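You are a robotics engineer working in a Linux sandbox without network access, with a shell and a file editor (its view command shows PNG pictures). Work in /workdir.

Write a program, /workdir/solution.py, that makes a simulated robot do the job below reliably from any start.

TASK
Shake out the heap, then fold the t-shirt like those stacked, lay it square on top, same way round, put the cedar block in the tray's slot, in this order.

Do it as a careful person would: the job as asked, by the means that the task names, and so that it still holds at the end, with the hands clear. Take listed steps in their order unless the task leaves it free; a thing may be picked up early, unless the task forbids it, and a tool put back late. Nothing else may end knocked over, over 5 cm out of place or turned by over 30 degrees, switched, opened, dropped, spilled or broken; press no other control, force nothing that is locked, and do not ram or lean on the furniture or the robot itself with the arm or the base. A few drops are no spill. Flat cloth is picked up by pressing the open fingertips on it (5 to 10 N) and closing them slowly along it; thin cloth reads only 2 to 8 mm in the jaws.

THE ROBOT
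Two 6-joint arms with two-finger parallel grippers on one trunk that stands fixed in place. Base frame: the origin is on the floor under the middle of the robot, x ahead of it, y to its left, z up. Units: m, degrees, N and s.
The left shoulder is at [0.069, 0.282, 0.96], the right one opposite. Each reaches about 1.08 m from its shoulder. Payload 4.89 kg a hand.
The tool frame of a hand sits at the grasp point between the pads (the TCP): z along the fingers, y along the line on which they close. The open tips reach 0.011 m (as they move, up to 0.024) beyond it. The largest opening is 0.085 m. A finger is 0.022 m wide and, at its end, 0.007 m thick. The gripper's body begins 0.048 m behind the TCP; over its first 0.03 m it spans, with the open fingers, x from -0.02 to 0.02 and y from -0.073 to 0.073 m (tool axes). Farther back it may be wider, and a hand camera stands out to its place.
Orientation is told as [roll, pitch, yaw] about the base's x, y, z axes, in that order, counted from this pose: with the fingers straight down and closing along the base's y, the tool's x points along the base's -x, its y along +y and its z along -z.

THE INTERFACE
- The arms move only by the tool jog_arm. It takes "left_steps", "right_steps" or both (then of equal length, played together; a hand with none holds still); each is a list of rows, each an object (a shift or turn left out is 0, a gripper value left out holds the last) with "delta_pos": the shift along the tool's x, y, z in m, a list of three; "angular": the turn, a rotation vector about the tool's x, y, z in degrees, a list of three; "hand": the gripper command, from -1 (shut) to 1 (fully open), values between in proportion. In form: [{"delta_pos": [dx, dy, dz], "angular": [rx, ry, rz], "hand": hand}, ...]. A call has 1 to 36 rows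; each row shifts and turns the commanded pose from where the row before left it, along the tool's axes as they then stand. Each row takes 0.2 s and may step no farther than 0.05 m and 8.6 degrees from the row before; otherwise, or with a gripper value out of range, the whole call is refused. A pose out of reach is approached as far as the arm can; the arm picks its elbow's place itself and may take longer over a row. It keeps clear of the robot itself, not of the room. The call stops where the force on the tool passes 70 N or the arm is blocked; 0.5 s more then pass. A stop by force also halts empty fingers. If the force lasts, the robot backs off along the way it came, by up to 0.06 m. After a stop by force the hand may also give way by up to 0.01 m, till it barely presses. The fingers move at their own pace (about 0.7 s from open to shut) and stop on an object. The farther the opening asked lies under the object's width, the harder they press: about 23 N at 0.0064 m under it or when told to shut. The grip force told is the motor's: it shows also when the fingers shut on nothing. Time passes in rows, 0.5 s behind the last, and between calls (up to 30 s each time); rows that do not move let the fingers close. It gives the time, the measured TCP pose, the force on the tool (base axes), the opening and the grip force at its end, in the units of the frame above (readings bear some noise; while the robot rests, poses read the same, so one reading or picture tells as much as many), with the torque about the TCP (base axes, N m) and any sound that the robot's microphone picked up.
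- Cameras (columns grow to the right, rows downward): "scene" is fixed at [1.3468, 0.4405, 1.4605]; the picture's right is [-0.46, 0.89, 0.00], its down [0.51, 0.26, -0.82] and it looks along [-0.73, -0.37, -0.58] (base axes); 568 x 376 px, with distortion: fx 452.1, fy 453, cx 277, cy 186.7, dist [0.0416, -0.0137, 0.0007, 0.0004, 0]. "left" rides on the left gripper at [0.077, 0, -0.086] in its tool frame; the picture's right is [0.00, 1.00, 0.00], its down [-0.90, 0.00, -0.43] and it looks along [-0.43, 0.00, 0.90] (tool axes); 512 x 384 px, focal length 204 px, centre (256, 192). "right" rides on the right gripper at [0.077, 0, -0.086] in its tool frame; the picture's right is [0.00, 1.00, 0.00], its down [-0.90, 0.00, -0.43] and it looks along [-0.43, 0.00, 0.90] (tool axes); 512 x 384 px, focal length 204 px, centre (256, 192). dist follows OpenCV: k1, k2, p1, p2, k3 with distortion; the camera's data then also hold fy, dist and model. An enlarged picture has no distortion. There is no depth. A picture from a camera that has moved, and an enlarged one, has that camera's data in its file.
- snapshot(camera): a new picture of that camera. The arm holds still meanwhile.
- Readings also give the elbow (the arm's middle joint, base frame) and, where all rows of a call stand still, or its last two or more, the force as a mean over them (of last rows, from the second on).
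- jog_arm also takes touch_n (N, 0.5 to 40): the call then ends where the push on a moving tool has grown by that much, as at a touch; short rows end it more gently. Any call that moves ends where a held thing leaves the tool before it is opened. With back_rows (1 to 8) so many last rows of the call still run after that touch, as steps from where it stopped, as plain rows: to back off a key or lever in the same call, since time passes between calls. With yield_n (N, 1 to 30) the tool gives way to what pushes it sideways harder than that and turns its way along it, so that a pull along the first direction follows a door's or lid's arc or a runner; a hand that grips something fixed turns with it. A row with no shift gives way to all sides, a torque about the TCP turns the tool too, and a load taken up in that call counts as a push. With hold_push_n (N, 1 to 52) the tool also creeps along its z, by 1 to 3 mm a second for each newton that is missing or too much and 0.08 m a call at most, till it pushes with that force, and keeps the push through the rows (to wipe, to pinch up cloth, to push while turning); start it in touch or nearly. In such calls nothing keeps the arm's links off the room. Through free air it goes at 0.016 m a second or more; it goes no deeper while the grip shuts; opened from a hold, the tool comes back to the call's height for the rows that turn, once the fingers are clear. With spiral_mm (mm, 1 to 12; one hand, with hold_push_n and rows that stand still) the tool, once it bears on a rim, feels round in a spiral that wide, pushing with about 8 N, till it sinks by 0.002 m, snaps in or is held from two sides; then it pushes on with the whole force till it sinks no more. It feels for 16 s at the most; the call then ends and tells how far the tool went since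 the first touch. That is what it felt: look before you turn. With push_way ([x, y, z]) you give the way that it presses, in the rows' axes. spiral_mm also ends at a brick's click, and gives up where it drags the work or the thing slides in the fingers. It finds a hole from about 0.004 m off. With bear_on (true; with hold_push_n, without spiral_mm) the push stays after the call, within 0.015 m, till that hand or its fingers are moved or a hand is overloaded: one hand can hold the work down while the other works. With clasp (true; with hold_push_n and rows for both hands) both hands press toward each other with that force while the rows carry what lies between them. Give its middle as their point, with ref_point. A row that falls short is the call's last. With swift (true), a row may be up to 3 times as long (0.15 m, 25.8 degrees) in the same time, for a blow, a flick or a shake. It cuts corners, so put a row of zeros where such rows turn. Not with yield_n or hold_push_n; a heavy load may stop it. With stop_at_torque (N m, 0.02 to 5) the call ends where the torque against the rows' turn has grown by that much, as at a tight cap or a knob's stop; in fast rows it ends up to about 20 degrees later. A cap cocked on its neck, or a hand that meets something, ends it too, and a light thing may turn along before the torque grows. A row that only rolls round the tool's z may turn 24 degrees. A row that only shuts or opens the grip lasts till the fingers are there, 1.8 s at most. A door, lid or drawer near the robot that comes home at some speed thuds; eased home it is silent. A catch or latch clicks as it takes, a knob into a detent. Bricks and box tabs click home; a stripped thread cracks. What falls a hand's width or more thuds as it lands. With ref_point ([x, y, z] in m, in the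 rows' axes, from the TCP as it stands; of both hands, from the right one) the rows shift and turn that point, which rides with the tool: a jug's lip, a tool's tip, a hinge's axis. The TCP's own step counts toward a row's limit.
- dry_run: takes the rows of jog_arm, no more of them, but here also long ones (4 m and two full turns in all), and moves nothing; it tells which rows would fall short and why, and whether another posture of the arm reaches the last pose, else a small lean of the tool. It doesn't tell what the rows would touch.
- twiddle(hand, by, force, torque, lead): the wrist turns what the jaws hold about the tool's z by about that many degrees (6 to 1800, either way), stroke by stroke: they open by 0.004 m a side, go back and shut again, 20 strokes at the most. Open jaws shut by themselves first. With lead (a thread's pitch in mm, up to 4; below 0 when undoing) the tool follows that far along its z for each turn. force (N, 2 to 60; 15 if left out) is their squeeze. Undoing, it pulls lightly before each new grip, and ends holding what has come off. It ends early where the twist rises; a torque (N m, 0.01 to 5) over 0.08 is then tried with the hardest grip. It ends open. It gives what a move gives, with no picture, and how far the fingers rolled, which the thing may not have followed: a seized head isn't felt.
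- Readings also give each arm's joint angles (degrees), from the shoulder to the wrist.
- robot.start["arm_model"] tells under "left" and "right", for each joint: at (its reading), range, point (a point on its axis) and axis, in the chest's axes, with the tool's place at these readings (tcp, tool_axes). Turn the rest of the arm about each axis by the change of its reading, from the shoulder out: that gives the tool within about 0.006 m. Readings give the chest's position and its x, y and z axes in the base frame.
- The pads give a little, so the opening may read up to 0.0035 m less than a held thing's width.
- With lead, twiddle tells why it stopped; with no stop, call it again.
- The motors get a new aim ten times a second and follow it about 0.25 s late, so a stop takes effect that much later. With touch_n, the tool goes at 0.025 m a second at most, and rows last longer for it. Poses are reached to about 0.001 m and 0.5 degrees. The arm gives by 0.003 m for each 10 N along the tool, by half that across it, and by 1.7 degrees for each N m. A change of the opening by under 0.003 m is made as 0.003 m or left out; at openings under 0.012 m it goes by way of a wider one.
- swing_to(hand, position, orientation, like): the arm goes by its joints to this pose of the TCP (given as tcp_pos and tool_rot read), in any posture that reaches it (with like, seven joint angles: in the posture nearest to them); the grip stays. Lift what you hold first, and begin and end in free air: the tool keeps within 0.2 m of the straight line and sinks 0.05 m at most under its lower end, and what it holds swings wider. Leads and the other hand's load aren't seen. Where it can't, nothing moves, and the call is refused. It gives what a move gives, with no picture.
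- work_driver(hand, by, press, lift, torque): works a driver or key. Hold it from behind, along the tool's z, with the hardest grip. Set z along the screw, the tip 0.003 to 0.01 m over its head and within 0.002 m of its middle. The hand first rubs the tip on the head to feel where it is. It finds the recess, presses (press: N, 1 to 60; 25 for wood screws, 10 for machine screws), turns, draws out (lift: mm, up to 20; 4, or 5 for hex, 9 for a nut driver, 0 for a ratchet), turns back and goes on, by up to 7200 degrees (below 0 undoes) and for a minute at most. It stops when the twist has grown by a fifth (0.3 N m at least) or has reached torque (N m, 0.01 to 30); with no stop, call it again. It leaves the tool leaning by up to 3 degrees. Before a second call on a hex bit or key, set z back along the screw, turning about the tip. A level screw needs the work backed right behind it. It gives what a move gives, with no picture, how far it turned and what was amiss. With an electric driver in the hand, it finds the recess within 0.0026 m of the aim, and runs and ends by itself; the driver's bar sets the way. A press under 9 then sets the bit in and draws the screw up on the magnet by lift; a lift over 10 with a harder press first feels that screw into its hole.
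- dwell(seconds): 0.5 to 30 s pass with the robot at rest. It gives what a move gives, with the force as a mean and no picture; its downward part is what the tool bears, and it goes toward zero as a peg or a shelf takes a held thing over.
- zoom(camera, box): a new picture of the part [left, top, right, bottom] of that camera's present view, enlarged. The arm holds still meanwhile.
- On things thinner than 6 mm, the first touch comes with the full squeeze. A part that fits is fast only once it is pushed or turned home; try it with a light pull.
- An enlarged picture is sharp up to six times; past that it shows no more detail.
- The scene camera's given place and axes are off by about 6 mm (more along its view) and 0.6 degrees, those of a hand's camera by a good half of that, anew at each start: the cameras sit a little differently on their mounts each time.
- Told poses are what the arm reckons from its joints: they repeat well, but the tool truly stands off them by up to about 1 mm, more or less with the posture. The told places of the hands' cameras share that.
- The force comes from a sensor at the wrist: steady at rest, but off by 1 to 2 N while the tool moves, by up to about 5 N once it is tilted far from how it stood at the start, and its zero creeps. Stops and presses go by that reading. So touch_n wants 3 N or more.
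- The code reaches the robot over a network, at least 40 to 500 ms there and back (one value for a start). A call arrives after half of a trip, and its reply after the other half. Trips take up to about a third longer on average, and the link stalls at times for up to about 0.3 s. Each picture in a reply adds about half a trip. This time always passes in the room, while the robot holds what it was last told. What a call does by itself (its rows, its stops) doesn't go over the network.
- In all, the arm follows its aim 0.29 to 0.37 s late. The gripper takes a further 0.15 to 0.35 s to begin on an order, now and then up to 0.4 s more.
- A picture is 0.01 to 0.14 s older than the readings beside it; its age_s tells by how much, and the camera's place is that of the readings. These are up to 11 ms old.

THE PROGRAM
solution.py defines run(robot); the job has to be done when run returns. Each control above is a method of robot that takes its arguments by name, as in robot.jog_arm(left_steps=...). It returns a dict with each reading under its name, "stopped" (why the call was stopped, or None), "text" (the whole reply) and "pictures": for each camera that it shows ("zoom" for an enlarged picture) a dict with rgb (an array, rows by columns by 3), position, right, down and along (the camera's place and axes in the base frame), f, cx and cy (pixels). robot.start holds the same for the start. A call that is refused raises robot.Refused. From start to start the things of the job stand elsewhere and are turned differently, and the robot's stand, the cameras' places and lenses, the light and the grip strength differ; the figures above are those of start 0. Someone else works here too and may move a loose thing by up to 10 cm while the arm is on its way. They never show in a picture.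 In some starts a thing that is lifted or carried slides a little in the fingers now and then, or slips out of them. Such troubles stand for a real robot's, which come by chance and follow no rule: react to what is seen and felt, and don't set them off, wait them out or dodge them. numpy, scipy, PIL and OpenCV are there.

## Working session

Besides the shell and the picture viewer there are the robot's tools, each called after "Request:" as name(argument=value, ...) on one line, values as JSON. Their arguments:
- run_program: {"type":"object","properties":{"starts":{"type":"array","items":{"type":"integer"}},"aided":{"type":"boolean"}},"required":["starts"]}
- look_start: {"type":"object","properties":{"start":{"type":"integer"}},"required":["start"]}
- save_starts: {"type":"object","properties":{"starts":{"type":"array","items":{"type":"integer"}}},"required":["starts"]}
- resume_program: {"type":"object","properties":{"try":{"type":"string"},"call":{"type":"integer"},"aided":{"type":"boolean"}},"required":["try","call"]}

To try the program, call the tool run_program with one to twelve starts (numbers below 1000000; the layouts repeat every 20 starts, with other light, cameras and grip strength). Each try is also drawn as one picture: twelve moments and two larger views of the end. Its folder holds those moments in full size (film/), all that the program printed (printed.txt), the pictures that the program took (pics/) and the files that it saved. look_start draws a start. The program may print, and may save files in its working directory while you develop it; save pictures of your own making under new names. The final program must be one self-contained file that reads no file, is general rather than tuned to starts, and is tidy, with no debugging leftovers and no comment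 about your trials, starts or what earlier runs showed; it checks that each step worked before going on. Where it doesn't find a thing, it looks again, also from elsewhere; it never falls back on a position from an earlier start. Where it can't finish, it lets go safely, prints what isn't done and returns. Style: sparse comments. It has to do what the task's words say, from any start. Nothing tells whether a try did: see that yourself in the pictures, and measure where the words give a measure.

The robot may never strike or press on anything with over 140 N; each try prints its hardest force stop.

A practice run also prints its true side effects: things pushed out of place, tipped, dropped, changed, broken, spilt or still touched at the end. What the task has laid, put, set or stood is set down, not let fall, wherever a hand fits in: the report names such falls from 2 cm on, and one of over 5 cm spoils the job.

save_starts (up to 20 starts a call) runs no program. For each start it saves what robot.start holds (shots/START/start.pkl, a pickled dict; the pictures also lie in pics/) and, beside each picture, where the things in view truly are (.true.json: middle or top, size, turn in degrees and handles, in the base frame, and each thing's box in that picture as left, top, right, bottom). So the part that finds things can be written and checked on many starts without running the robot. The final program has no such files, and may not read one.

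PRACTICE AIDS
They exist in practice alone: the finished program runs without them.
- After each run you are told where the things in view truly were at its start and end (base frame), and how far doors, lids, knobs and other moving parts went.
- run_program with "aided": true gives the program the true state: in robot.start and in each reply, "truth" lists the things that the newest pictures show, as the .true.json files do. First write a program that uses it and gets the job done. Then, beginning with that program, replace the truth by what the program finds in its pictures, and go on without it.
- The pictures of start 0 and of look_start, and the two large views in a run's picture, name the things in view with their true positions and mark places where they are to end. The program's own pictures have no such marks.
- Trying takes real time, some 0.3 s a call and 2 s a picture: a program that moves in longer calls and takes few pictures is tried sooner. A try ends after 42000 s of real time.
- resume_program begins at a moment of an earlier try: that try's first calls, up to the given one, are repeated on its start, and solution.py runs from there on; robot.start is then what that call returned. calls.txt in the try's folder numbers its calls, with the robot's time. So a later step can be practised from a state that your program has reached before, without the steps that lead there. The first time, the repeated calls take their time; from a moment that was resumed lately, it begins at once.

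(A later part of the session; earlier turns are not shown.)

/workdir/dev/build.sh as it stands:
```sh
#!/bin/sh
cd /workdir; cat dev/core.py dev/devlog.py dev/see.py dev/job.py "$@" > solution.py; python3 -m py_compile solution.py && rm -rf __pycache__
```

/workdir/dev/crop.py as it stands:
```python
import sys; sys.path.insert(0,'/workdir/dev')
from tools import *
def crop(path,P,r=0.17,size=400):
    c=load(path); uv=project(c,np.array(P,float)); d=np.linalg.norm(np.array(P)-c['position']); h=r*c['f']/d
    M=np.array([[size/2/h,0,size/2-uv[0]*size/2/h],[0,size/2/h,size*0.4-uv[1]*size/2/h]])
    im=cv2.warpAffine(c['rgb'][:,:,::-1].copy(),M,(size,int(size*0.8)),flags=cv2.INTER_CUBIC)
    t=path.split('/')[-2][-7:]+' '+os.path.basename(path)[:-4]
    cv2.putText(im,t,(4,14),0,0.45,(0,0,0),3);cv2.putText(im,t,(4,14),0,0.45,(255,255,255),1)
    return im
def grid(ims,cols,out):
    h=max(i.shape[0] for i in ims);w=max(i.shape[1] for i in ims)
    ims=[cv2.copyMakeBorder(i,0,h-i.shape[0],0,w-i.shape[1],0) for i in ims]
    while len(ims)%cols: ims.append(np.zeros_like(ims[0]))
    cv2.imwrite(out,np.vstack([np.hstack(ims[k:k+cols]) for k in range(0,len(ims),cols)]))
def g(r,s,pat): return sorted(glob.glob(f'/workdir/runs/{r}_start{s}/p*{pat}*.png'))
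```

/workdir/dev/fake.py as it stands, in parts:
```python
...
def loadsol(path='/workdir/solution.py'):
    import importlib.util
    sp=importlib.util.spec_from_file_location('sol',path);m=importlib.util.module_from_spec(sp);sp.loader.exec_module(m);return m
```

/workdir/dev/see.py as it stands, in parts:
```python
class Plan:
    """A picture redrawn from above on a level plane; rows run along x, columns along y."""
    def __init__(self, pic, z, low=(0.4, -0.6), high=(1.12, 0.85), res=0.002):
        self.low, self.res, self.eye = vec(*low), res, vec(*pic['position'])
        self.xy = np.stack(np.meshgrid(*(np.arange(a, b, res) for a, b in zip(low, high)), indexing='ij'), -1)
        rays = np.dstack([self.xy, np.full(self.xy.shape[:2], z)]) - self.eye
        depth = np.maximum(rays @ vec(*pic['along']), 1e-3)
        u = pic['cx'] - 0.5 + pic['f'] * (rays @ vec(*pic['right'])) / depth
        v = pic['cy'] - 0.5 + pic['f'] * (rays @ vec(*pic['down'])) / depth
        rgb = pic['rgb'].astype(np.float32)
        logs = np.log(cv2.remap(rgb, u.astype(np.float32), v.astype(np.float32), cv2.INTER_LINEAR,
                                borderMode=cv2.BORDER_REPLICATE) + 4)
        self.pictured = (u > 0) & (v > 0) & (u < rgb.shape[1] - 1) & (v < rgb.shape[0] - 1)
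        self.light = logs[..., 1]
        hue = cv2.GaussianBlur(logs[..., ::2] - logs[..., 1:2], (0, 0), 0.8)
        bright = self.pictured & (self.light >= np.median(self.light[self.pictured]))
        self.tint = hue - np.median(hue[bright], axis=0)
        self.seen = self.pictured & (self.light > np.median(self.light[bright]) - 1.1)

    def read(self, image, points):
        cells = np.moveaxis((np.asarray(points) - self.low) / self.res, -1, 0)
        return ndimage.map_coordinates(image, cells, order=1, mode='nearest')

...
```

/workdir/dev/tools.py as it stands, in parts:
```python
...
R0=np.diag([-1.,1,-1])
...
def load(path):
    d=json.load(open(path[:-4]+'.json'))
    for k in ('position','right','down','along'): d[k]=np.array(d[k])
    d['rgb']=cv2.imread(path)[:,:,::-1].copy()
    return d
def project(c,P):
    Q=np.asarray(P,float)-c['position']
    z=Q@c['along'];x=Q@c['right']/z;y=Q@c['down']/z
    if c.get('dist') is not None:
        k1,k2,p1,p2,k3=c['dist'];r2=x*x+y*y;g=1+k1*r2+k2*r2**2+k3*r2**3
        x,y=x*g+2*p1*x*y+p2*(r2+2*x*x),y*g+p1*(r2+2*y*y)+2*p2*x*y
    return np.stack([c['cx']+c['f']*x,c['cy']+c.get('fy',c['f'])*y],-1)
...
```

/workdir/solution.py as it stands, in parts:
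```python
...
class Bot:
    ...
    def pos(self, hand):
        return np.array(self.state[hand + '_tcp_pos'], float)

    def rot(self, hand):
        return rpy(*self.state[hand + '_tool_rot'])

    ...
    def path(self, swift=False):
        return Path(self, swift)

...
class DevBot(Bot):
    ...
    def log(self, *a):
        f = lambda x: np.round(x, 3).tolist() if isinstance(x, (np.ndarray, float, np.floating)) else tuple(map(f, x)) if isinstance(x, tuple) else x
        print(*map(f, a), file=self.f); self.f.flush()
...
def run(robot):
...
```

```bash
cd /workdir/dev; cp see.py see_017.py; cp job.py job_017.py; cp core.py core_017.py; cp ../solution.py solution_017.py
python - <<'E'
s=open('see.py').read()
old=s[s.index("        logs = np.log(cv2.remap"):s.index("    def read(self, image, points):")]
new='''        levels = cv2.remap(rgb, u.astype(np.float32), v.astype(np.float32), cv2.INTER_LINEAR, borderMode=cv2.BORDER_REPLICATE)
        logs = np.log(levels + 4)
        self.pictured = (u > 0) & (v > 0) & (u < rgb.shape[1] - 1) & (v < rgb.shape[0] - 1)
        self.light = logs[..., 1]
        hue = cv2.GaussianBlur(logs[..., ::2] - logs[..., 1:2], (0, 0), 0.8)
        bright = self.brighter_half(self.pictured)
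        self.tint = hue - np.median(hue[bright], axis=0)
        self.seen = self.pictured & (self.light > np.median(self.light[bright]) - 1.1)
        # In glaring light the table's red runs over, and then its green; such levels are only lower bounds.
        no_red, no_green = levels[..., 0] > 247, levels[..., 1] > 247
        wood = self.seen & ~no_red & (hue[..., 0] > 0.05) & (np.abs(self.tint[..., 1]) < 0.15)
        if no_red[bright].mean() > 0.2 and wood.any():
            self.tint[..., 0] = hue[..., 0] - np.median(hue[self.brighter_half(wood), 0])
        self.tint[no_red, 0] = np.maximum(self.tint[no_red, 0], 0)
        lost = np.maximum(self.tint[..., 1], 0) * no_green
        self.light = self.light + lost
        self.tint[..., 1] -= lost

    def brighter_half(self, mask):
        return mask & (self.light >= np.median(self.light[mask]))

'''
open('see.py','w').write(s.replace(old,new))
E
sh build.sh; cat fake.py | head -40; cat tools.py | head -30; cat t19.py; ls ../runs/017_start28 | tr '\n' ' '
```

```text
"""Kinematics-only stand-in: checks row limits, reach and hand clearance."""
import sys,pickle,os,json
sys.path.insert(0,'/workdir/dev')
from tools import *
class Refused(Exception): pass
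class Fake:
    Refused=Refused
    def __init__(s,n=0,truth=None,render=None):
        s.start=pickle.load(open(f'/workdir/shots/{n}/start.pkl','rb'))
        T={}
        for c in ['scene','left','right']:
            for t in json.load(open(f'/workdir/shots/{n}/pics/000_{c}.true.json'))['things']: T[t['name']]=t
        s.start['truth']=list(T.values());s.truthf=truth;s.render=render
        s.arm={h:Arm(h) for h in ('left','right')};s.t=0
        s.q={h:np.array(s.start[h+'_joint angles'])[[0,1,3,4,5,6]] for h in s.arm}
        s.p={h:np.array(s.start[h+'_tcp_pos']) for h in s.arm};s.R={h:rpy(*s.start[h+'_tool_rot']) for h in s.arm}
        s.g={h:0.085 for h in s.arm};s.n=0
    def reply(s):
        r={'stopped':None,'text':'','clock':s.t,'pictures':{}}
        for h in s.arm:
            r[h+'_tcp_pos']=s.p[h].tolist();r[h+'_tool_rot']=Rot.from_matrix(s.R[h]@R0).as_euler('xyz',degrees=True).tolist()
            r[h+'_force']=[0,0,0];r[h+'_finger_gap']=max(s.g[h],0.005);r[h+'_joint angles']=np.insert(s.q[h],2,0).tolist();r[h+'_grasp_force']=0;r[h+'_wrist_torque']=[0,0,0]
        r['truth']=s.truthf(s) if s.truthf else s.start['truth']
        return r
    def caps(s,h):
        p,R,pts,ax=s.arm[h].fk(s.q[h]);w=p-0.242*R[:,2]
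        return [(p+0.015*R[:,2],p-0.04*R[:,2],0.02),(p-0.07*R[:,2],w,0.05),(w,pts[4],0.055),(pts[4],pts[3],0.055),(pts[3],pts[2],0.055),(p+R@[0.07,0,-0.09],p+R@[0.03,0,-0.1],0.025)]
    def jog_arm(s,left_steps=None,right_steps=None,swift=False,**k):
        S={h:v for h,v in (('left',left_steps),('right',right_steps)) if v}
        n=len(next(iter(S.values())));assert n<=36 and all(len(v)==n for v in S.values());s.n+=1
        warn={}
        for i in range(n):
            for h,v in S.items():
                d=np.array(v[i].get('delta_pos',[0,0,0]));a=np.array(v[i].get('angular',[0,0,0]))
                assert np.linalg.norm(d)<=(0.15 if swift else 0.05) and np.linalg.norm(a)<=(25.8 if swift else 8.6),(d,a)
                s.p[h]=s.p[h]+s.R[h]@d;s.R[h]=s.R[h]@Rot.from_rotvec(a,degrees=True).as_matrix()
                if 'hand' in v[i]: s.g[h]=(v[i]['hand']+1)/2*0.085
                q,e=s.arm[h].ik(s.p[h],s.R[h],s.q[h],30)
                if np.abs(q-s.q[h]).max()>(45 if swift else 25): warn[h+' jump']=(i,np.round(q-s.q[h]))
                s.q[h]=q
import json,pickle,glob,os,sys
import numpy as np,cv2
from scipy.spatial.transform import Rotation as Rot
sys.path.insert(0,'/workdir/dev')
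from mont import mont
R0=np.diag([-1.,1,-1])
def rpy(r=0,p=0,y=0): return Rot.from_euler('xyz',[r,p,y],degrees=True).as_matrix()@R0
def load(path):
    d=json.load(open(path[:-4]+'.json'))
    for k in ('position','right','down','along'): d[k]=np.array(d[k])
    d['rgb']=cv2.imread(path)[:,:,::-1].copy()
    return d
def project(c,P):
    Q=np.asarray(P,float)-c['position']
    z=Q@c['along'];x=Q@c['right']/z;y=Q@c['down']/z
    if c.get('dist') is not None:
        k1,k2,p1,p2,k3=c['dist'];r2=x*x+y*y;g=1+k1*r2+k2*r2**2+k3*r2**3
        x,y=x*g+2*p1*x*y+p2*(r2+2*x*x),y*g+p1*(r2+2*y*y)+2*p2*x*y
    return np.stack([c['cx']+c['f']*x,c['cy']+c.get('fy',c['f'])*y],-1)
def ortho(c,z=0.85,x0=0.5,x1=1.25,y0=-0.45,y1=0.75,res=0.001,grid=True):
    X,Y=np.meshgrid(np.arange(x1,x0,-res),np.arange(y1,y0,-res),indexing='ij')
    uv=project(c,np.stack([X,Y,np.full_like(X,z)],-1)).astype(np.float32)
    im=cv2.remap(c['rgb'],uv[...,0]-0.5,uv[...,1]-0.5,cv2.INTER_LINEAR)[:,:,::-1].copy()
    if grid:
        for x in np.arange(np.ceil(x0*10)/10,x1,0.1):
            v=int(round((x1-x)/res));im[v:v+1,::4]=(255,0,0);cv2.putText(im,'%.1f'%x,(2,v-2),0,0.4,(255,0,0),1)
        for y in np.arange(np.ceil(y0*10)/10,y1,0.1):
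            u=int(round((y1-y)/res));im[::4,u:u+1]=(255,0,0);cv2.putText(im,'%.1f'%y,(u+2,im.shape[0]-4),0,0.4,(255,0,0),1)
    return im
M=pickle.load(open('/workdir/shots/0/start.pkl','rb'))['arm_model']
from harness import *
import re,pickle
from multiprocessing import Pool
items=[]; Tee=S.Tee
for d in sorted(glob.glob('/workdir/runs/0*_start*/')):
    if not os.path.exists(d+'log.txt'): continue
    sv=[l for l in open(d+'log.txt') if l.startswith('survey')]
    if not sv: continue
    nums=[float(x) for x in re.findall(r'-?\d+\.\d+',sv[0])]
    fs=sorted(glob.glob(d+'p*.png'),key=lambda f:int(os.path.basename(f).split('_')[0][1:]))
    for i,f in enumerate(fs):
        if 'state_z' in f and 'look_left' in fs[i-1]: items.append((fs[i-1],nums))
def one(it):
    f,nums=it; pic=load(f); J,F=job(pic); J.table,J.edge,J.tint=nums[0],nums[1],vec(*nums[2:4])
    p=J.cloth(pic); tr=json.load(open(f[:-4]+'.json')).get('truth')
    if p is None or not tr: return None
    lie=J.tee.fit(p); c=np.array(tr['own_corners'])[:2,:2]; h=lie.place(Tee.HEM)
    err=min(np.linalg.norm(h-c,axis=1).max(),np.linalg.norm(h[::-1]-c,axis=1).max())
    return dict(f=f.split('/')[-2]+'/'+os.path.basename(f)[:4],mis=lie.misfit,hem=bool(lie.free(Tee.HEM)),sh=bool(lie.free(Tee.SHOULDERS)),err=err,span=np.linalg.norm(c[0]-c[1]),onrim=np.abs(p.outside(c)).max(),area=p.area,ready=J.ready_to_fold(lie),front=lie.front_up(J.tint),low=lie.off(Tee.HEM,Tee.FLANKS,Tee.SIDES))
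if __name__=='__main__':
    R=[r for r in Pool(os.cpu_count()).map(one,items) if r]
    pickle.dump(R,open(sys.argv[1],'wb'))
    print(len(R),'states; hem free',sum(r['hem'] for r in R),'ready',sum(r['ready'] for r in R),'sh',sum(r['sh'] and not r['hem'] for r in R))
    for r in R:
        if r['area']>0.03 and (r['hem'] and r['err']>0.035 or not r['hem'] and r['span']>0.24 and r['onrim']<0.02):
            print({k:(round(float(v),3) if isinstance(v,(float,np.floating)) else v) for k,v in r.items()})
calls.txt film film.png log.txt p01_look_left.json p01_look_left.png p02_look_right.json p02_look_right.png p03_look_left.json p03_look_left.png p04_look_left.json p04_look_left.png p05_look_left.json p05_look_left.png p06_look_left.json p06_look_left.png p07_state_zleft.json p07_state_zleft.png p08_lifted_scene.json p08_lifted_scene.png p09_hang_scene.json p09_hang_scene.png p10_look_left.json p10_look_left.png p11_look_left.json p11_look_left.png p12_state_zleft.json p12_state_zleft.png p13_look_left.json p13_look_left.png p14_look_right.json p14_look_right.png p15_lifted_scene.json p15_lifted_scene.png p16_hang_scene.json p16_hang_scene.png p17_look_left.json p17_look_left.png p18_look_left.json p18_look_left.png p19_state_zleft.json p19_state_zleft.png p20_lifted_scene.json p20_lifted_scene.png p21_hang_scene.json p21_hang_scene.png p22_ahead_scene.json p22_ahead_scene.png p23_look_left.json p23_look_left.png p24_look_left.json p24_look_left.png p25_state_zleft.json p25_state_zleft.png p26_look_left.json p26_look_left.png p27_over_scene.json p27_over_scene.png p28_look_left.json p28_look_left.png p29_look_left.json p29_look_left.png p30_look_left.json p30_look_left.png p31_fold1_zleft.json p31_fold1_zleft.png p32_look_left.json p32_look_left.png p33_over_scene.json p33_over_scene.png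 p34_look_right.json p34_look_right.png p35_look_left.json p35_look_left.png p36_fold2_zleft.json p36_fold2_zleft.png p37_look_left.json p37_look_left.png p38_over_scene.json p38_over_scene.png p39_fold3_zleft.json p39_fold3_zleft.png p40_look_left.json p40_look_left.png p41_look_left.json p41_look_left.png p42_look_left.json p42_look_left.png p43_look_left.json p43_look_left.png p44_look_left.json p44_look_left.png p45_pilelaid_scene.json p45_pilelaid_scene.png p46_look_left.json p46_look_left.png p47_look_left.json p47_look_left.png p48_look_left.json p48_look_left.png p49_stacked_scene.json p49_stacked_scene.png p50_look_left.json p50_look_left.png p51_look_left.json p51_look_left.png p52_look_left.json p52_look_left.png p53_look_right.json p53_look_right.png p54_look_left.json p54_look_left.png p55_look_left.json p55_look_left.png p56_look_left.json p56_look_left.png p57_look_left.json p57_look_left.png p58_look_left.json p58_look_left.png p59_look_left.json p59_look_left.png pics printed.txt solution.py 
```

```bash
cd /workdir/dev; sed -n 1,32p ../runs/017_start28/log.txt | cut -c1-230; sed -n 40,70p fake.py; nproc; cat ../runs/017_start28/p01_look_left.json | cut -c1-900
```

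```text
#1 jog_arm n=3 t=2.5 real=10  {'swift': True} | l [0.721, 0.12, 1.25] [0, -5, -5] F[0.0, 0.4, 0.3] g0.0853 | r [0.6, -0.25, 1.18] [0, -10, 20] F[-0.6, -0.3, 1.2] g0.0853
   #2 pic p01_look_left
   #3 pic p02_look_right
#4 jog_arm n=6 t=5.8 real=9  {'swift': True} | l [0.649, -0.0, 0.914] [0, 0, 0] F[0.1, 0.1, 0.2] g0.0200
#5 jog_arm n=10 t=8.7 real=14 stopped in row 10 (left hand): the force on the tool changed {'touch_n': 4} | l [0.65, 0.0, 0.874] [0, 0, 0] F[0.0, 0.1, 1.2] g0.0200
#6 jog_arm n=2 t=10.0 real=6   | l [0.65, 0.001, 0.954] [0, 0, 0] F[-0.4, -0.2, -0.4] g0.0200
#7 jog_arm n=6 t=12.3 real=9  {'swift': True} | l [0.776, 0.446, 1.152] [0, 0, 0] F[0.0, -0.3, -0.2] g0.0853
   #8 pic p03_look_left
#9 jog_arm n=4 t=15.2 real=11  {'swift': True} | l [0.768, 0.514, 0.993] [0, 0, 0] F[-0.3, -0.4, 0.0] g0.0200
#10 jog_arm n=20 t=18.5 real=17 stopped in row 13 (left hand): the force on the tool changed {'touch_n': 4} | l [0.768, 0.514, 0.943] [0, 0, 0] F[-0.2, -0.3, -0.9] g0.0203
#11 jog_arm n=2 t=19.9 real=9   | l [0.767, 0.515, 1.023] [0, 0, 0] F[0.1, 0.2, -1.2] g0.0203
#12 jog_arm n=2 t=21.9 real=7  {'swift': True} | l [0.788, 0.465, 1.15] [0, 0, 0] F[0.1, -0.2, -0.4] g0.0848
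   #13 pic p04_look_left
survey 0.85 0.6 [0.10000000149011612, -0.5600000023841858] [-0.35199999809265137, -0.03200000151991844] ([0.768, 0.515], -6.5) 0.919 [0.196, 0.18] ([0.754, 0.368], -6.5)
#14 jog_arm n=4 t=25.1 real=11  {'swift': True} | l [0.72, 0.12, 1.249] [0, -5, -5] F[0.0, 0.3, -0.5] g0.0848 | r [0.6, -0.251, 1.18] [0, -10, 20] F[-0.2, -0.1, 0.7] g0.0853
   #15 pic p05_look_left
   #16 pic p06_look_left
   #17 pic p07_state_zleft
STATE misfit 32.336 area 0.021 flat True origin [0.706, 0.182] d [-0.037, -0.999] front True sh False hem False off [0.09, 0.303, 0.227, 0.273] False
#18 jog_arm n=8 t=29.1 real=51  {'swift': True} | l [0.764, 0.155, 0.882] [0, -15, -54] F[-1.0, -0.3, 0.5] g0.0447 | r [0.864, 0.01, 0.882] [0, -20, 96] F[-0.9, 0.9, 1.6] g0.0452
#19 jog_arm n=9 t=39.3 real=708   | l [0.764, 0.154, 0.878] [0, -15, -54] F[0.1, 0.4, 3.8] g0.0073 | r [0.864, 0.01, 0.88] [0, -20, 96] F[-1.5, -0.3, 8.3] g0.0044
#20 jog_arm n=16 t=43.4 real=355  {'swift': True} | l [0.775, 0.152, 1.255] [45, -7, -97] F[-0.3, 1.0, -0.5] g0.0065 | r [0.772, -0.011, 1.253] [-46, -7, 97] F[-0.5, 0.7, 3.3] g0.0039
   #21 pic p08_lifted_scene
#22 jog_arm n=30 t=48.7 real=384 stopped in row 21 (left hand): the force on the tool changed {'touch_n': 3} | l [0.774, 0.242, 1.254] [45, -7, -97] F[-0.1, -1.5, 0.5] g0.0044 | r [0.771, -0.101, 1.253] [-46, -7, 97] F[-0.2, 1.9, 
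#23 jog_arm n=10 t=51.6 real=137  {'swift': True} | l [0.774, 0.236, 1.255] [45, -7, -97] F[-1.0, -1.1, 0.0] g0.0044 | r [0.771, -0.096, 1.254] [-46, -7, 97] F[-0.9, 0.9, 2.8] g0.0039
   #24 pic p09_hang_scene
#25 jog_arm n=13 t=55.7 real=239  {'swift': True} | l [0.639, 0.217, 0.892] [31, -9, -95] F[0.0, -1.5, -0.1] g0.0044 | r [0.638, -0.116, 0.893] [-31, -9, 95] F[-1.1, 0.7, 2.9] g0.0036
#26 jog_arm n=10 t=60.3 real=67  {'swift': True} | l [0.72, 0.12, 1.249] [0, -5, -5] F[-0.1, 0.1, -0.4] g0.0853 | r [0.601, -0.249, 1.18] [0, -10, 20] F[-0.2, 0.1, 0.9] g0.0853
   #27 pic p10_look_left
   #28 pic p11_look_left
   #29 pic p12_state_zleft
STATE misfit 18.884 area 0.048 flat False origin [0.808, 0.064] d [-0.997, 0.075] front None sh False hem False off [0.026, 0.08, 0.063, 0.095] False
                s.q[h]=q
                if e>1e-3 or q[2]<10: warn[h+' reach']=(i,np.round(s.p[h],3),round(e,3),np.round(q))
                if abs(q[4])<15 or abs(q[4])>165: warn[h+' wrist']=(i,np.round(q))
                for j,(a_,b_,r) in enumerate(s.caps(h)[1:]):
                    for c in (a_,b_):
                        if c[0]+r>0.605 and c[2]-r<0.85: warn[h+' table']=(i,j,np.round(c,3))
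            t=np.linspace(0,1,8)[:,None]
            m=min(np.linalg.norm((a+t*(b-a))[:,None]-(c+t*(d-c))[None],axis=2).min()-r1-r2 for a,b,r1 in s.caps('left') for c,d,r2 in s.caps('right'))
            if m<0.005: warn['arms']=(i,round(m,3))
        if warn: print('WARN call',s.n,warn)
        s.t+=0.2*n+0.8
        return s.reply()
    def dry_run(s,**k):
        assert all(len(v)<=36 for v in k.values()); s.dry=getattr(s,'dry',0)+1; print('   dry',len(next(iter(k.values())))); return {'text':'ok','stopped':None,'pictures':{}}
    def dwell(s,seconds):
        s.t+=seconds+0.3;s.n+=1;return s.reply()
    def snapshot(s,camera):
        s.t+=0.4;s.n+=1;p=dict(s.start['pictures'][camera])
        if camera!='scene':
            R=s.R[camera];p.update(position=s.p[camera]+R@[0.077,0,-0.086],right=R@[0,1,0],down=R@[-0.9023,0,-0.4311],along=R@[-0.4311,0,0.9023])
        if s.render: p['rgb']=s.render(s,p)
        return {'stopped':None,'text':'','pictures':{camera:p}}
    def zoom(s,camera,box):
        p=s.snapshot(camera)['pictures'][camera];k=512/(box[2]-box[0])
        p.update(f=p['f']*k,cx=(p['cx']-box[0])*k,cy=(p['cy']-box[1])*k)
        if s.render: p['rgb']=s.render(s,p)
        return {'stopped':None,'text':'','pictures':{'zoom':p}}
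def loadsol(path='/workdir/solution.py'):
    import importlib.util
    sp=importlib.util.spec_from_file_location('sol',path);m=importlib.util.module_from_spec(sp);sp.loader.exec_module(m);return m
2
{"position": [0.6367, 0.1278, 1.3285], "right": [0.0896, 0.996, 0.0013], "down": [0.857, -0.0777, 0.5095], "along": [0.5075, -0.0445, -0.8605], "f": 203.6, "cx": 256.0, "cy": 192.0, "age_s": 0.071, "truth": null, "state": {"left_tcp_pos": [0.7206, 0.1203, 1.2501], "left_tool_rot": [0.0, -5.1, -5.1], "left_force": [0.0, 0.4, 0.3], "left_wrist_torque": [-0.04, 0.0, 0.0], "left_finger_gap": 0.0853, "left_grasp_force": 0.0, "left_joint angles": [14.1, 34.4, 0.0, 29.7, 69.1, 90.8, 9.0], "left_elbow": [0.2911, 0.3547, 1.3109], "right_tcp_pos": [0.5998, -0.2495, 1.1797], "right_tool_rot": [0.0, -10.1, 20.1], "right_force": [-0.6, -0.3, 1.2], "right_wrist_torque": [0.06, -0.05, 0.01], "right_finger_gap": 0.0853, "right_grasp_force": 0.1, "right_joint angles": [2.5, 2.2, 0.0, 85.5, 97.3, 87.0, -17.3], "right_elbow": [0.076, -0.412, 1.3849]}}
```

```bash
cd /workdir/dev; cat > replay.py <<'E'
"""Replays a logged try's pictures with other exposure: python replay.py solution.py variant r:N ..."""
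import os,sys,re,io,contextlib; os.makedirs('/tmp/fk',exist_ok=True); os.chdir('/tmp/fk')
from fake import *
np.set_printoptions(precision=3,suppress=True,linewidth=200)
S=loadsol(sys.argv[1]); variant=sys.argv[2]
class Desync(BaseException): pass
def events(d):
    out=[]
    for l in open(d+'log.txt'):
        m=re.match(r'\s*#\d+ pic (\S+)',l)
        if m: out.append(('pic',m.group(1)))
        elif re.match(r'#\d+ jog_arm',l):
            hs={'left' if h=='l' else 'right':(eval(p),eval(r),eval(F),float(g)) for h,p,r,F,g in re.findall(r'\| ([lr]) (\[.*?\]) (\[.*?\]) F(\[.*?\]) g(-?[\d.]+)',l)}
            out.append(('jog','stopped' in l,hs))
        elif re.match(r'#\d+ dry',l): out.append(('dry',l))
    return out
def level(pic):
    P=np.array([(x,y,0.85) for x in np.arange(0.62,0.68,0.005) for y in np.arange(-0.2,0.3,0.005)])
    uv=project(pic,P).astype(int); uv=uv[(uv[:,0]>0)&(uv[:,0]<512)&(uv[:,1]>0)&(uv[:,1]<384)]
    return np.median(pic['rgb'][uv[:,1],uv[:,0]],0)
TARGET={'same':None,'glare':(312,242,160),'white':(275,245,205),'warm':(275,205,135),'dark':(135,108,76),'cool':(170,160,135)}[variant]
class R(S.Bot):
    def __init__(s,d):
        s.d=d; s.ev=events(d); s.i=0; s.state=json.load(open(d+'p01_look_left.json'))['state']; s.out=[]; s.robot=None
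        s.state['left_tcp_pos']=[0.53,0.3,1.16]
        s.gain={h:np.array(TARGET)/level(load(d+f)) if TARGET else np.ones(3) for h,f in (('left','p01_look_left.png'),('right','p02_look_right.png'))}
    def log(s,*a):
        f = lambda x: np.round(np.asarray(x,float), 3).tolist() if isinstance(x, (np.ndarray, float, np.floating)) else tuple(map(f, x)) if isinstance(x, tuple) else x
        if a[0]=='STATE misfit': a=('STATE',a[1],a[3],a[11],a[13],a[15],a[-1])
        if a[0]=='STACKED': a=(a[0],a[7])
        if a[0]=='TRAY': a=a[:2]+a[3:]
        print(*map(f,a))
    def nextpic(s,tag):
        j=next((j for j in range(s.i,len(s.ev)) if s.ev[j][0]=='pic'),None)
        if j is None or tag not in s.ev[j][1]: raise Desync('wanted %s, log has %s'%(tag,j and s.ev[j][1]))
        s.i=j+1; return s.ev[j][1]
    def picture(s,cam):
        p=load(s.d+s.nextpic('look_'+cam)+'.png'); p['rgb']=np.clip(p['rgb']*s.gain[cam],0,255).astype(np.uint8); return p
    def snap(s,cam,tag): s.nextpic(tag)
    def zoom(s,cam,box,tag): s.nextpic(tag)
    def call(s,name,**k):
        if name=='dry_run':
            if s.i<len(s.ev) and s.ev[s.i][0]=='dry': s.i+=1; return {'text':s.ev[s.i-1][1]}
            return {'text':''}
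        while s.i<len(s.ev) and s.ev[s.i][0]=='dry': s.i+=1
        e=('jog',False,{})
        if s.i<len(s.ev) and s.ev[s.i][0]=='jog': e=s.ev[s.i]; s.i+=1
        for h in S.HANDS:
            p,Q=s.pos(h),s.rot(h)
            for r in k.get(h+'_steps',[]): p=p+Q@r['delta_pos']; Q=Q@Rot.from_rotvec(r['angular'],degrees=True).as_matrix()
            if h in e[2]:
                s.state[h+'_force'],s.state[h+'_finger_gap']=e[2][h][2:]
                if e[1]: p=np.array(e[2][h][0])
            s.state[h+'_tcp_pos']=p.tolist(); s.state[h+'_tool_rot']=Rot.from_matrix(Q@R0).as_euler('xyz',degrees=True).tolist()
        return {'stopped':e[1]}
_fs,_fb=S.find_slot,S.find_block
def fs(*a):
    r=_fs(*a); print('  slot',r[0],r[1],round(r[2],2)); return r
def fb(plan):
    r=_fb(plan); print('  block',r and (np.round(r[0],3).tolist(),float(r[1]))); return r
S.find_slot,S.find_block=fs,fb
for a in sys.argv[3:]:
    r,n=a.split(':'); b=R(f'/workdir/runs/{r}_start{n}/'); S.DevBot=lambda robot:b; S.Bot=lambda robot:b
    buf=io.StringIO()
    with contextlib.redirect_stdout(buf):
        try: S.run(None)
        except Desync as e: print('DESYNC',e)
    os.makedirs('/tmp/rp',exist_ok=True); open(f'/tmp/rp/{r}_{n}_{variant}_{os.path.basename(sys.argv[1])[:-3]}.txt','w').write(buf.getvalue())
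    print(a,variant,buf.getvalue().strip().split('\n')[-1][:150])
E
time python replay.py /workdir/solution.py same 017:28 & python replay.py /workdir/solution.py glare 017:28; wait; cd /tmp/rp; diff -y -W 230 017_28_same_solution.txt 017_28_glare_solution.txt
```

```text
017:28 same DESYNC wanted fold1, log has p30_look_left
017:28 glare DESYNC wanted look_left, log has p31_fold1_zleft
  slot [0.755 0.368] -6.0 0.39											  |	  slot [0.756 0.368] -6.0 0.38
  slot [0.754 0.368] -6.5 0.39											  |	  slot [0.755 0.367] -6.0 0.4
survey 0.85 0.6 [0.1, -0.56] [-0.352, -0.032] ([0.768, 0.515], -6.5) 0.92 [0.197, 0.18] ([0.754, 0.368], -6.5)	  |	survey 0.85 0.6 [0.0, -0.628] [-0.365, -0.1] ([0.767, 0.512], -7.0) 0.92 [0.194, 0.167] ([0.755, 0.367], -6.0)
  block ([0.707, -0.228], 15.5)												  block ([0.707, -0.228], 15.5)
STATE 32.302 0.021 True False False False									  |	STATE 32.667 0.021 True False False False
  block ([0.707, -0.228], 15.5)												  block ([0.707, -0.228], 15.5)
STATE 18.852 0.048 True False False False									  |	STATE 18.511 0.049 True False False False
  block ([0.707, -0.229], 16.0)											  |	  block ([0.708, -0.228], 16.0)
STATE 4.06 0.084 None False True False										  |	STATE 4.386 0.086 None False True False
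  block ([0.707, -0.228], 16.0)												  block ([0.707, -0.228], 16.0)
STATE 7.57 0.109 False True True True										  |	STATE 7.867 0.108 False True True True
FOLD held left [-0.004, -0.005, -0.008] 0.004									  |	FOLD held left [0.004, 0.003, -0.0] 0.011
DESYNC wanted fold1, log has p30_look_left									  |	FOLD held left [-0.002, 0.0, -0.0] 0.008
														  >	FOLD held left [-0.003, -0.003, -0.004] 0.005
														  >	DESYNC wanted look_left, log has p31_fold1_zleft
real	0m3.646s
user	0m3.423s
sys	0m0.172s
```

```bash
cd /workdir/dev; python - <<'E'
s=open('see.py').read()
old=s[s.index("        # In glaring light"):s.index("    def brighter_half")]
new='''        # In glaring light the table's red runs over, and then its green; such levels are only lower bounds.
        over = levels[..., :2] > 247
        wood = self.seen & (over[..., 0] | (hue[..., 0] > 0.05)) & (np.abs(self.tint[..., 1]) < 0.2)
        for k in range(2):
            if over[bright, k].mean() > 0.2 and (wood & ~over[..., k]).any():
                self.tint[..., k] = hue[..., k] - np.median(hue[self.brighter_half(wood & ~over[..., k]), k])
        lost = np.maximum(self.tint * (-1, 1), 0) * over
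        self.tint += lost * (1, -1)
        self.light = self.light + lost[..., 1]

'''
open('see.py','w').write(s.replace(old,new))
s=open('replay.py').read()
old=s[s.index("    def nextpic"):s.index("    def picture")]
new='''    def nextpic(s,tag):
        js=[j for j in range(s.i,len(s.ev)) if s.ev[j][0]=='pic']
        for j in js[:4]:
            if tag in s.ev[j][1]:
                s.i=j+1; s.last[tag]=s.ev[j][1]; s.rep=0; return s.ev[j][1]
            if 'look' not in s.ev[j][1] or 'look' in tag: break
        s.rep+=1
        if 'look' in tag and s.rep<3 and js: return s.last[tag]
        raise Desync('wanted %s, log has %s'%(tag,js and s.ev[js[0]][1]))
'''
s=s.replace(old,new).replace("s.robot=None","s.robot=None; s.last={}; s.rep=0")
open('replay.py','w').write(s)
E
sh build.sh; python replay.py /workdir/solution.py same 017:28 & python replay.py /workdir/solution.py glare 017:28; wait; cd /tmp/rp; diff -y -W 200 017_28_same_solution.txt 017_28_glare_solution.txt | expand | sed 's/   */  /g'
```

```text
017:28 same Done: the t-shirt is on the pile and the cedar block in the slot.
017:28 glare Done: the t-shirt is on the pile and the cedar block in the slot.
  slot [0.755 0.368] -6.0 0.39  |  slot [0.753 0.368] -6.0 0.39
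  slot [0.754 0.368] -6.5 0.39  |  slot [0.755 0.368] -6.5 0.38
survey 0.85 0.6 [0.1, -0.56] [-0.352, -0.032] ([0.768, 0.515], -6.5) 0.92 [0.197, 0.18] ([0.754,  |  survey 0.85 0.6 [0.0, -0.538] [-0.366, 0.0] ([0.767, 0.512], -7.5) 0.92 [0.194, 0.168] ([0.755, 
  block ([0.707, -0.228], 15.5)  block ([0.707, -0.228], 15.5)
STATE 32.302 0.021 True False False False  |  STATE 32.661 0.02 True False False False
  block ([0.707, -0.228], 15.5)  block ([0.707, -0.228], 15.5)
STATE 18.852 0.048 True False False False  |  STATE 19.17 0.048 None False False False
  block ([0.707, -0.229], 16.0)  |  block ([0.707, -0.228], 15.5)
STATE 4.06 0.084 None False True False  |  STATE 3.969 0.084 None False True False
  block ([0.707, -0.228], 16.0)  block ([0.707, -0.228], 16.0)
STATE 7.57 0.109 False True True True  |  STATE 7.732 0.108 False True True True
FOLD held left [-0.004, -0.005, -0.008] 0.004  |  FOLD held left [0.003, 0.002, -0.001] 0.01
FOLD held right [-0.013, -0.01, -0.012] -0.003  |  FOLD held left [-0.003, -0.001, -0.001] 0.007
FOLD sides [[-0.009, -0.009, -0.011, -0.012, -0.014, -0.02], [-0.011, -0.01, -0.011, -0.013, -0.  |  FOLD held left [-0.004, -0.005, -0.007] 0.003
FOLD cross [0.184, 0.158] 0.976 -3.318  |  FOLD held right [-0.007, -0.004, -0.007] 0.003
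  slot [0.754 0.368] -6.5 0.39  |  FOLD sides [[-0.007, -0.004, -0.005, -0.007, -0.009, -0.016], [-0.005, -0.004, -0.007, -0.007, -
TRAY [-0.055, -0.143] ([0.754, 0.368], -6.5)  |  FOLD cross [0.184, 0.156] 0.963 -3.166
  slot [0.7  0.228] -6.5 0.38  |  slot [0.754 0.367] -5.5 0.39
TRAY [-0.0, -0.003] ([0.7, 0.228], -6.5)  |  TRAY [-0.05, -0.146] ([0.754, 0.367], -5.5)
STACKED [0.565, 0.814, 0.694, 0.456, -0.171]  |  slot [0.699 0.229] -6.0 0.39
  slot [0.7  0.228] -6.5 0.36  |  TRAY [-0.0, -0.006] ([0.699, 0.229], -6.0)
  slot [0.755 0.37 ] -5.5 0.37  |  STACKED [0.557, 0.839, 0.771, 0.672, -0.134]
  >  slot [0.698 0.227] -6.0 0.36
  >  slot [0.755 0.371] -6.0 0.36
  block ([0.707, -0.228], 15.5)  block ([0.707, -0.228], 15.5)
  block ([0.714, -0.233], 15.5)  |  block ([0.713, -0.234], 15.0)
  block ([0.732, 0.05], 0.0)  |  block ([0.732, 0.049], 0.0)
  slot [0.755 0.37 ] -5.5 0.36  |  slot [0.755 0.371] -6.0 0.37
  block ([0.732, 0.049], 0.0)  block ([0.732, 0.049], 0.0)
  block ([0.751, 0.379], -7.0)  |  block ([0.75, 0.379], -7.0)
  slot [0.755 0.37 ] -5.5 0.37  |  slot [0.752 0.371] -6.0 0.36
  block ([0.752, 0.371], -6.0)  |  block ([0.752, 0.37], -5.5)
Done: the t-shirt is on the pile and the cedar block in the slot.  Done: the t-shirt is on the pile and the cedar block in the slot.
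```

```bash
cd /workdir/dev; cat > t30.py <<'E'
from harness import *
from crop import grid,g
d='/workdir/runs/017_start28/'
def level(pic):
    P=np.array([(x,y,0.85) for x in np.arange(0.62,0.68,0.005) for y in np.arange(-0.2,0.3,0.005)])
    uv=project(pic,P).astype(int); uv=uv[(uv[:,0]>0)&(uv[:,0]<512)&(uv[:,1]>0)&(uv[:,1]<384)]
    return np.median(pic['rgb'][uv[:,1],uv[:,0]],0)
L=level(load(d+'p01_look_left.png')); ims=[]
for f,z,row,ys in (('p28_look_left',0.862,0.72,(0.11,0.16)),('p04_look_left',0.907,0.77,(0.40,0.45)),('p04_look_left',0.907,0.77,(0.58,0.63))):
  for T in (L,(275,205,135),(312,242,160)):
    pic=load(d+f+'.png'); pic['rgb']=np.clip(pic['rgb']*(np.array(T)/L),0,255).astype(np.uint8)
    plan=S.Plan(pic,z); pts=np.array([(row,y) for y in np.arange(*ys,0.003)])
    print(f,T); print('  t0',np.round(plan.read(plan.tint[...,0],pts),2)); print('  t1',np.round(plan.read(plan.tint[...,1],pts),2))
    if ys[0]<0.5: ims.append(pic['rgb'][:,:,::-1].copy())
grid(ims,3,'/workdir/dev/a.png')
E
python t30.py
```

```text
p28_look_left [202. 172. 125.]
  t0 [-0.11 -0.12 -0.11 -0.07 -0.    0.05  0.02  0.03  0.13  0.17  0.17  0.16  0.13  0.09  0.04  0.02  0.02]
  t1 [ 0.24  0.25  0.25  0.17 -0.06 -0.36 -0.35 -0.41 -0.75 -0.79 -0.76 -0.76 -0.71 -0.58 -0.33 -0.14 -0.02]
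p28_look_left (275, 205, 135)
  t0 [-0.1  -0.11 -0.1  -0.06  0.01  0.05  0.   -0.    0.13  0.19  0.19  0.17  0.14  0.06  0.    0.    0.03]
  t1 [ 0.25  0.25  0.25  0.17 -0.07 -0.36 -0.36 -0.42 -0.76 -0.8  -0.78 -0.77 -0.72 -0.58 -0.34 -0.14 -0.02]
p28_look_left (312, 242, 160)
  t0 [-0.1  -0.11 -0.1  -0.06  0.01  0.02  0.   -0.01  0.13  0.19  0.19  0.16  0.1   0.01  0.    0.    0.  ]
  t1 [ 0.27  0.27  0.28  0.19 -0.05 -0.34 -0.29 -0.35 -0.74 -0.79 -0.76 -0.75 -0.7  -0.56 -0.3  -0.11 -0.  ]
p04_look_left [202. 172. 125.]
  t0 [ 0.07  0.07  0.08  0.09  0.11  0.1   0.08  0.09  0.09  0.03 -0.15 -0.33 -0.39 -0.38 -0.37 -0.38 -0.38]
  t1 [-0.08 -0.08 -0.1  -0.1  -0.12 -0.11 -0.07 -0.06 -0.06 -0.08 -0.09 -0.08 -0.07 -0.06 -0.05 -0.06 -0.07]
p04_look_left (275, 205, 135)
  t0 [ 0.    0.01  0.04  0.03  0.08  0.09  0.07  0.08  0.08  0.03 -0.15 -0.33 -0.4  -0.39 -0.38 -0.39 -0.39]
  t1 [-0.05 -0.05 -0.07 -0.07 -0.09 -0.08 -0.04 -0.03 -0.02 -0.05 -0.06 -0.05 -0.04 -0.02 -0.02 -0.03 -0.04]
p04_look_left (312, 242, 160)
  t0 [ 0.    0.    0.02  0.03  0.15  0.2   0.18  0.19  0.19  0.14 -0.05 -0.23 -0.29 -0.28 -0.27 -0.28 -0.29]
  t1 [-0.09 -0.09 -0.11 -0.11 -0.13 -0.12 -0.08 -0.08 -0.07 -0.09 -0.11 -0.09 -0.08 -0.06 -0.06 -0.07 -0.08]
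p04_look_left [202. 172. 125.]
  t0 [-0.4  -0.4  -0.4  -0.4  -0.39 -0.34 -0.21 -0.05  0.    0.    0.    0.    0.    0.    0.    0.    0.  ]
  t1 [-0.06 -0.06 -0.05 -0.04 -0.02 -0.01 -0.    0.    0.03  0.03  0.04  0.04  0.05  0.05  0.05  0.05  0.05]
p04_look_left (275, 205, 135)
  t0 [-0.41 -0.41 -0.41 -0.4  -0.39 -0.35  0.    0.    0.    0.    0.    0.    0.    0.    0.    0.    0.  ]
  t1 [-0.02 -0.02 -0.02 -0.01  0.    0.    0.    0.02  0.    0.    0.    0.    0.    0.    0.    0.    0.  ]
p04_look_left (312, 242, 160)
  t0 [-0.29 -0.28 -0.26 -0.2   0.    0.    0.    0.    0.    0.    0.    0.    0.    0.    0.    0.    0.  ]
  t1 [-0.06 -0.05 -0.01  0.    0.    0.    0.    0.    0.    0.    0.    0.    0.    0.    0.    0.    0.  ]
```

View /workdir/dev/a.png

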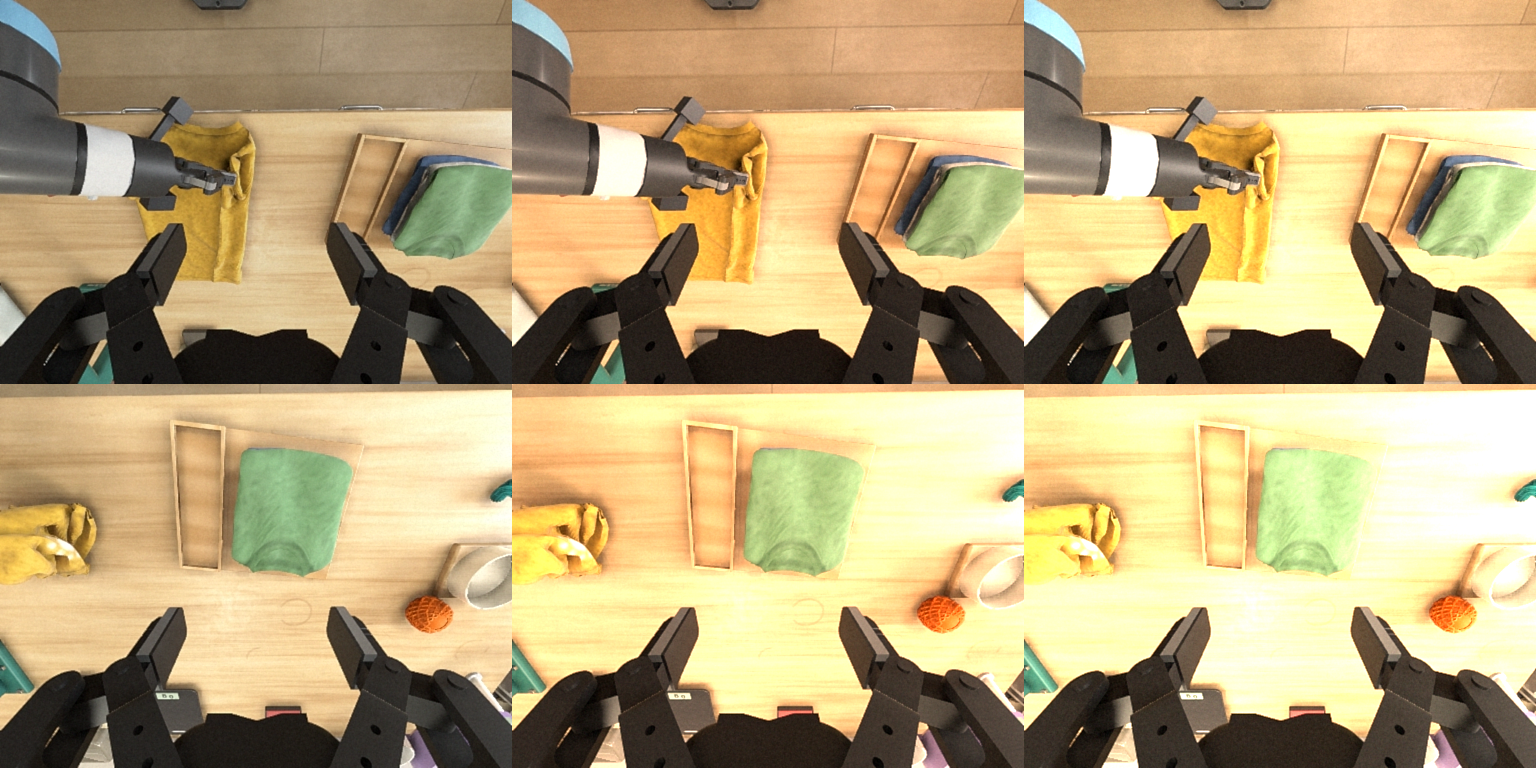

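```bash
cd /workdir/dev; python - <<'E'
import json,glob
for s in range(20):
    T={}
    for c in ('scene','left','right'):
        for t in json.load(open(f'/workdir/shots/{s}/pics/000_{c}.true.json'))['things']: T[t['name']]=t
    if s==0: print([ (k,v.get('size')) for k,v in T.items() if any(w in k for w in ('pile','shirt','tray','block','stack'))])
    print([v.get('size') for k,v in T.items() if any(w in k for w in ('pile','stack','folded'))],end=' ')
E
echo; grep -h ^survey ../runs/01[67]*/log.txt | sed 's/.*) \(0.9[0-9]*\) \(\[[^]]*\]\).*/\1 \2/' | tr '\n' ' '
L="016:31 016:32 016:33 016:34 016:35 016:37 017:20 017:21 017:23 017:25 017:26 017:27 017:28 017:29 017:36 017:38 017:22"
(for v in same warm dark; do python replay.py /workdir/solution.py $v $L; done > /tmp/rp/a.out 2>&1) & (for v in glare white cool; do python replay.py /workdir/solution.py $v $L; done > /tmp/rp/b.out 2>&1); wait; cat /tmp/rp/a.out /tmp/rp/b.out | grep -v Done; cat /tmp/rp/a.out /tmp/rp/b.out | grep -c Done
```

```text
[('yellow t-shirt', None), ('cedar block', [0.032, 0.07, 0.02]), ("tray's slot", [0.068, 0.224]), ('folded green t-shirt', [0.18, 0.199, 0.02]), ('wooden tray', [0.3, 0.24, 0.018]), ('folded white t-shirt', [0.18, 0.199, 0.02]), ('folded blue t-shirt', [0.18, 0.199, 0.02])]
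[[0.18, 0.199, 0.02], [0.18, 0.199, 0.02], [0.18, 0.199, 0.02]] [] [] [[0.18, 0.199, 0.02]] [] [[0.18, 0.199, 0.02], [0.18, 0.199, 0.02], [0.18, 0.199, 0.02]] [] [] [[0.18, 0.199, 0.02]] [] [[0.18, 0.199, 0.02], [0.18, 0.199, 0.02], [0.18, 0.199, 0.02]] [[0.18, 0.199, 0.02]] [[0.18, 0.199, 0.02], [0.18, 0.199, 0.02], [0.18, 0.199, 0.02]] [[0.18, 0.199, 0.02], [0.18, 0.199, 0.02]] [] [] [] [] [[0.18, 0.199, 0.02], [0.18, 0.199, 0.02], [0.18, 0.199, 0.02]] [[0.18, 0.199, 0.02], [0.18, 0.199, 0.02], [0.18, 0.199, 0.02]] 
0.919 [0.198, 0.181] 0.917 [0.198, 0.183] 0.919 [0.194, 0.178] 0.92 [0.196, 0.18] 0.919 [0.191, 0.175] 0.918 [0.198, 0.182] 0.92 [0.199, 0.183] 0.919 [0.196, 0.18] 0.915 [0.195, 0.179] 0.918 [0.196, 0.181] 0.92 [0.197, 0.18] 0.919 [0.196, 0.18] 0.919 [0.196, 0.18] 0.919 [0.194, 0.178] 0.92 [0.196, 0.18] 0.92 [0.195, 0.178] 0.92 [0.199, 0.183] 016:35 same Stopped, as the table top was not felt. Not done: looking over the table; shaking out, folding and stacking the t-shirt; sliding the tray back; puttin
017:29 same DESYNC wanted look_left, log has []
017:22 same Stopped, as the table top was not felt. Not done: looking over the table; shaking out, folding and stacking the t-shirt; sliding the tray back; puttin
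016:35 warm Stopped, as the table top was not felt. Not done: looking over the table; shaking out, folding and stacking the t-shirt; sliding the tray back; puttin
017:23 warm DESYNC wanted look_left, log has p29_look_right
017:29 warm DESYNC wanted look_left, log has []
017:36 warm DESYNC wanted look_left, log has p28_look_right
017:22 warm Stopped, as the table top was not felt. Not done: looking over the table; shaking out, folding and stacking the t-shirt; sliding the tray back; puttin
016:35 dark DESYNC wanted look_left, log has p39_pilelaid_scene
017:22 dark Stopped, as the heap and the pile are not both in sight. Not done: looking over the table; shaking out, folding and stacking the t-shirt; sliding the 
016:35 glare Stopped, as the table top was not felt. Not done: looking over the table; shaking out, folding and stacking the t-shirt; sliding the tray back; puttin
017:29 glare DESYNC wanted look_left, log has []
017:22 glare Stopped, as the table top was not felt. Not done: looking over the table; shaking out, folding and stacking the t-shirt; sliding the tray back; puttin
016:35 white Stopped, as the table top was not felt. Not done: looking over the table; shaking out, folding and stacking the t-shirt; sliding the tray back; puttin
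017:29 white DESYNC wanted look_left, log has []
017:36 white DESYNC wanted look_left, log has p28_look_right
017:22 white Stopped, as the table top was not felt. Not done: looking over the table; shaking out, folding and stacking the t-shirt; sliding the tray back; puttin
016:35 cool DESYNC wanted look_left, log has p39_pilelaid_scene
017:29 cool DESYNC wanted look_left, log has []
017:22 cool Stopped, as the heap and the pile are not both in sight. Not done: looking over the table; shaking out, folding and stacking the t-shirt; sliding the 
82
```

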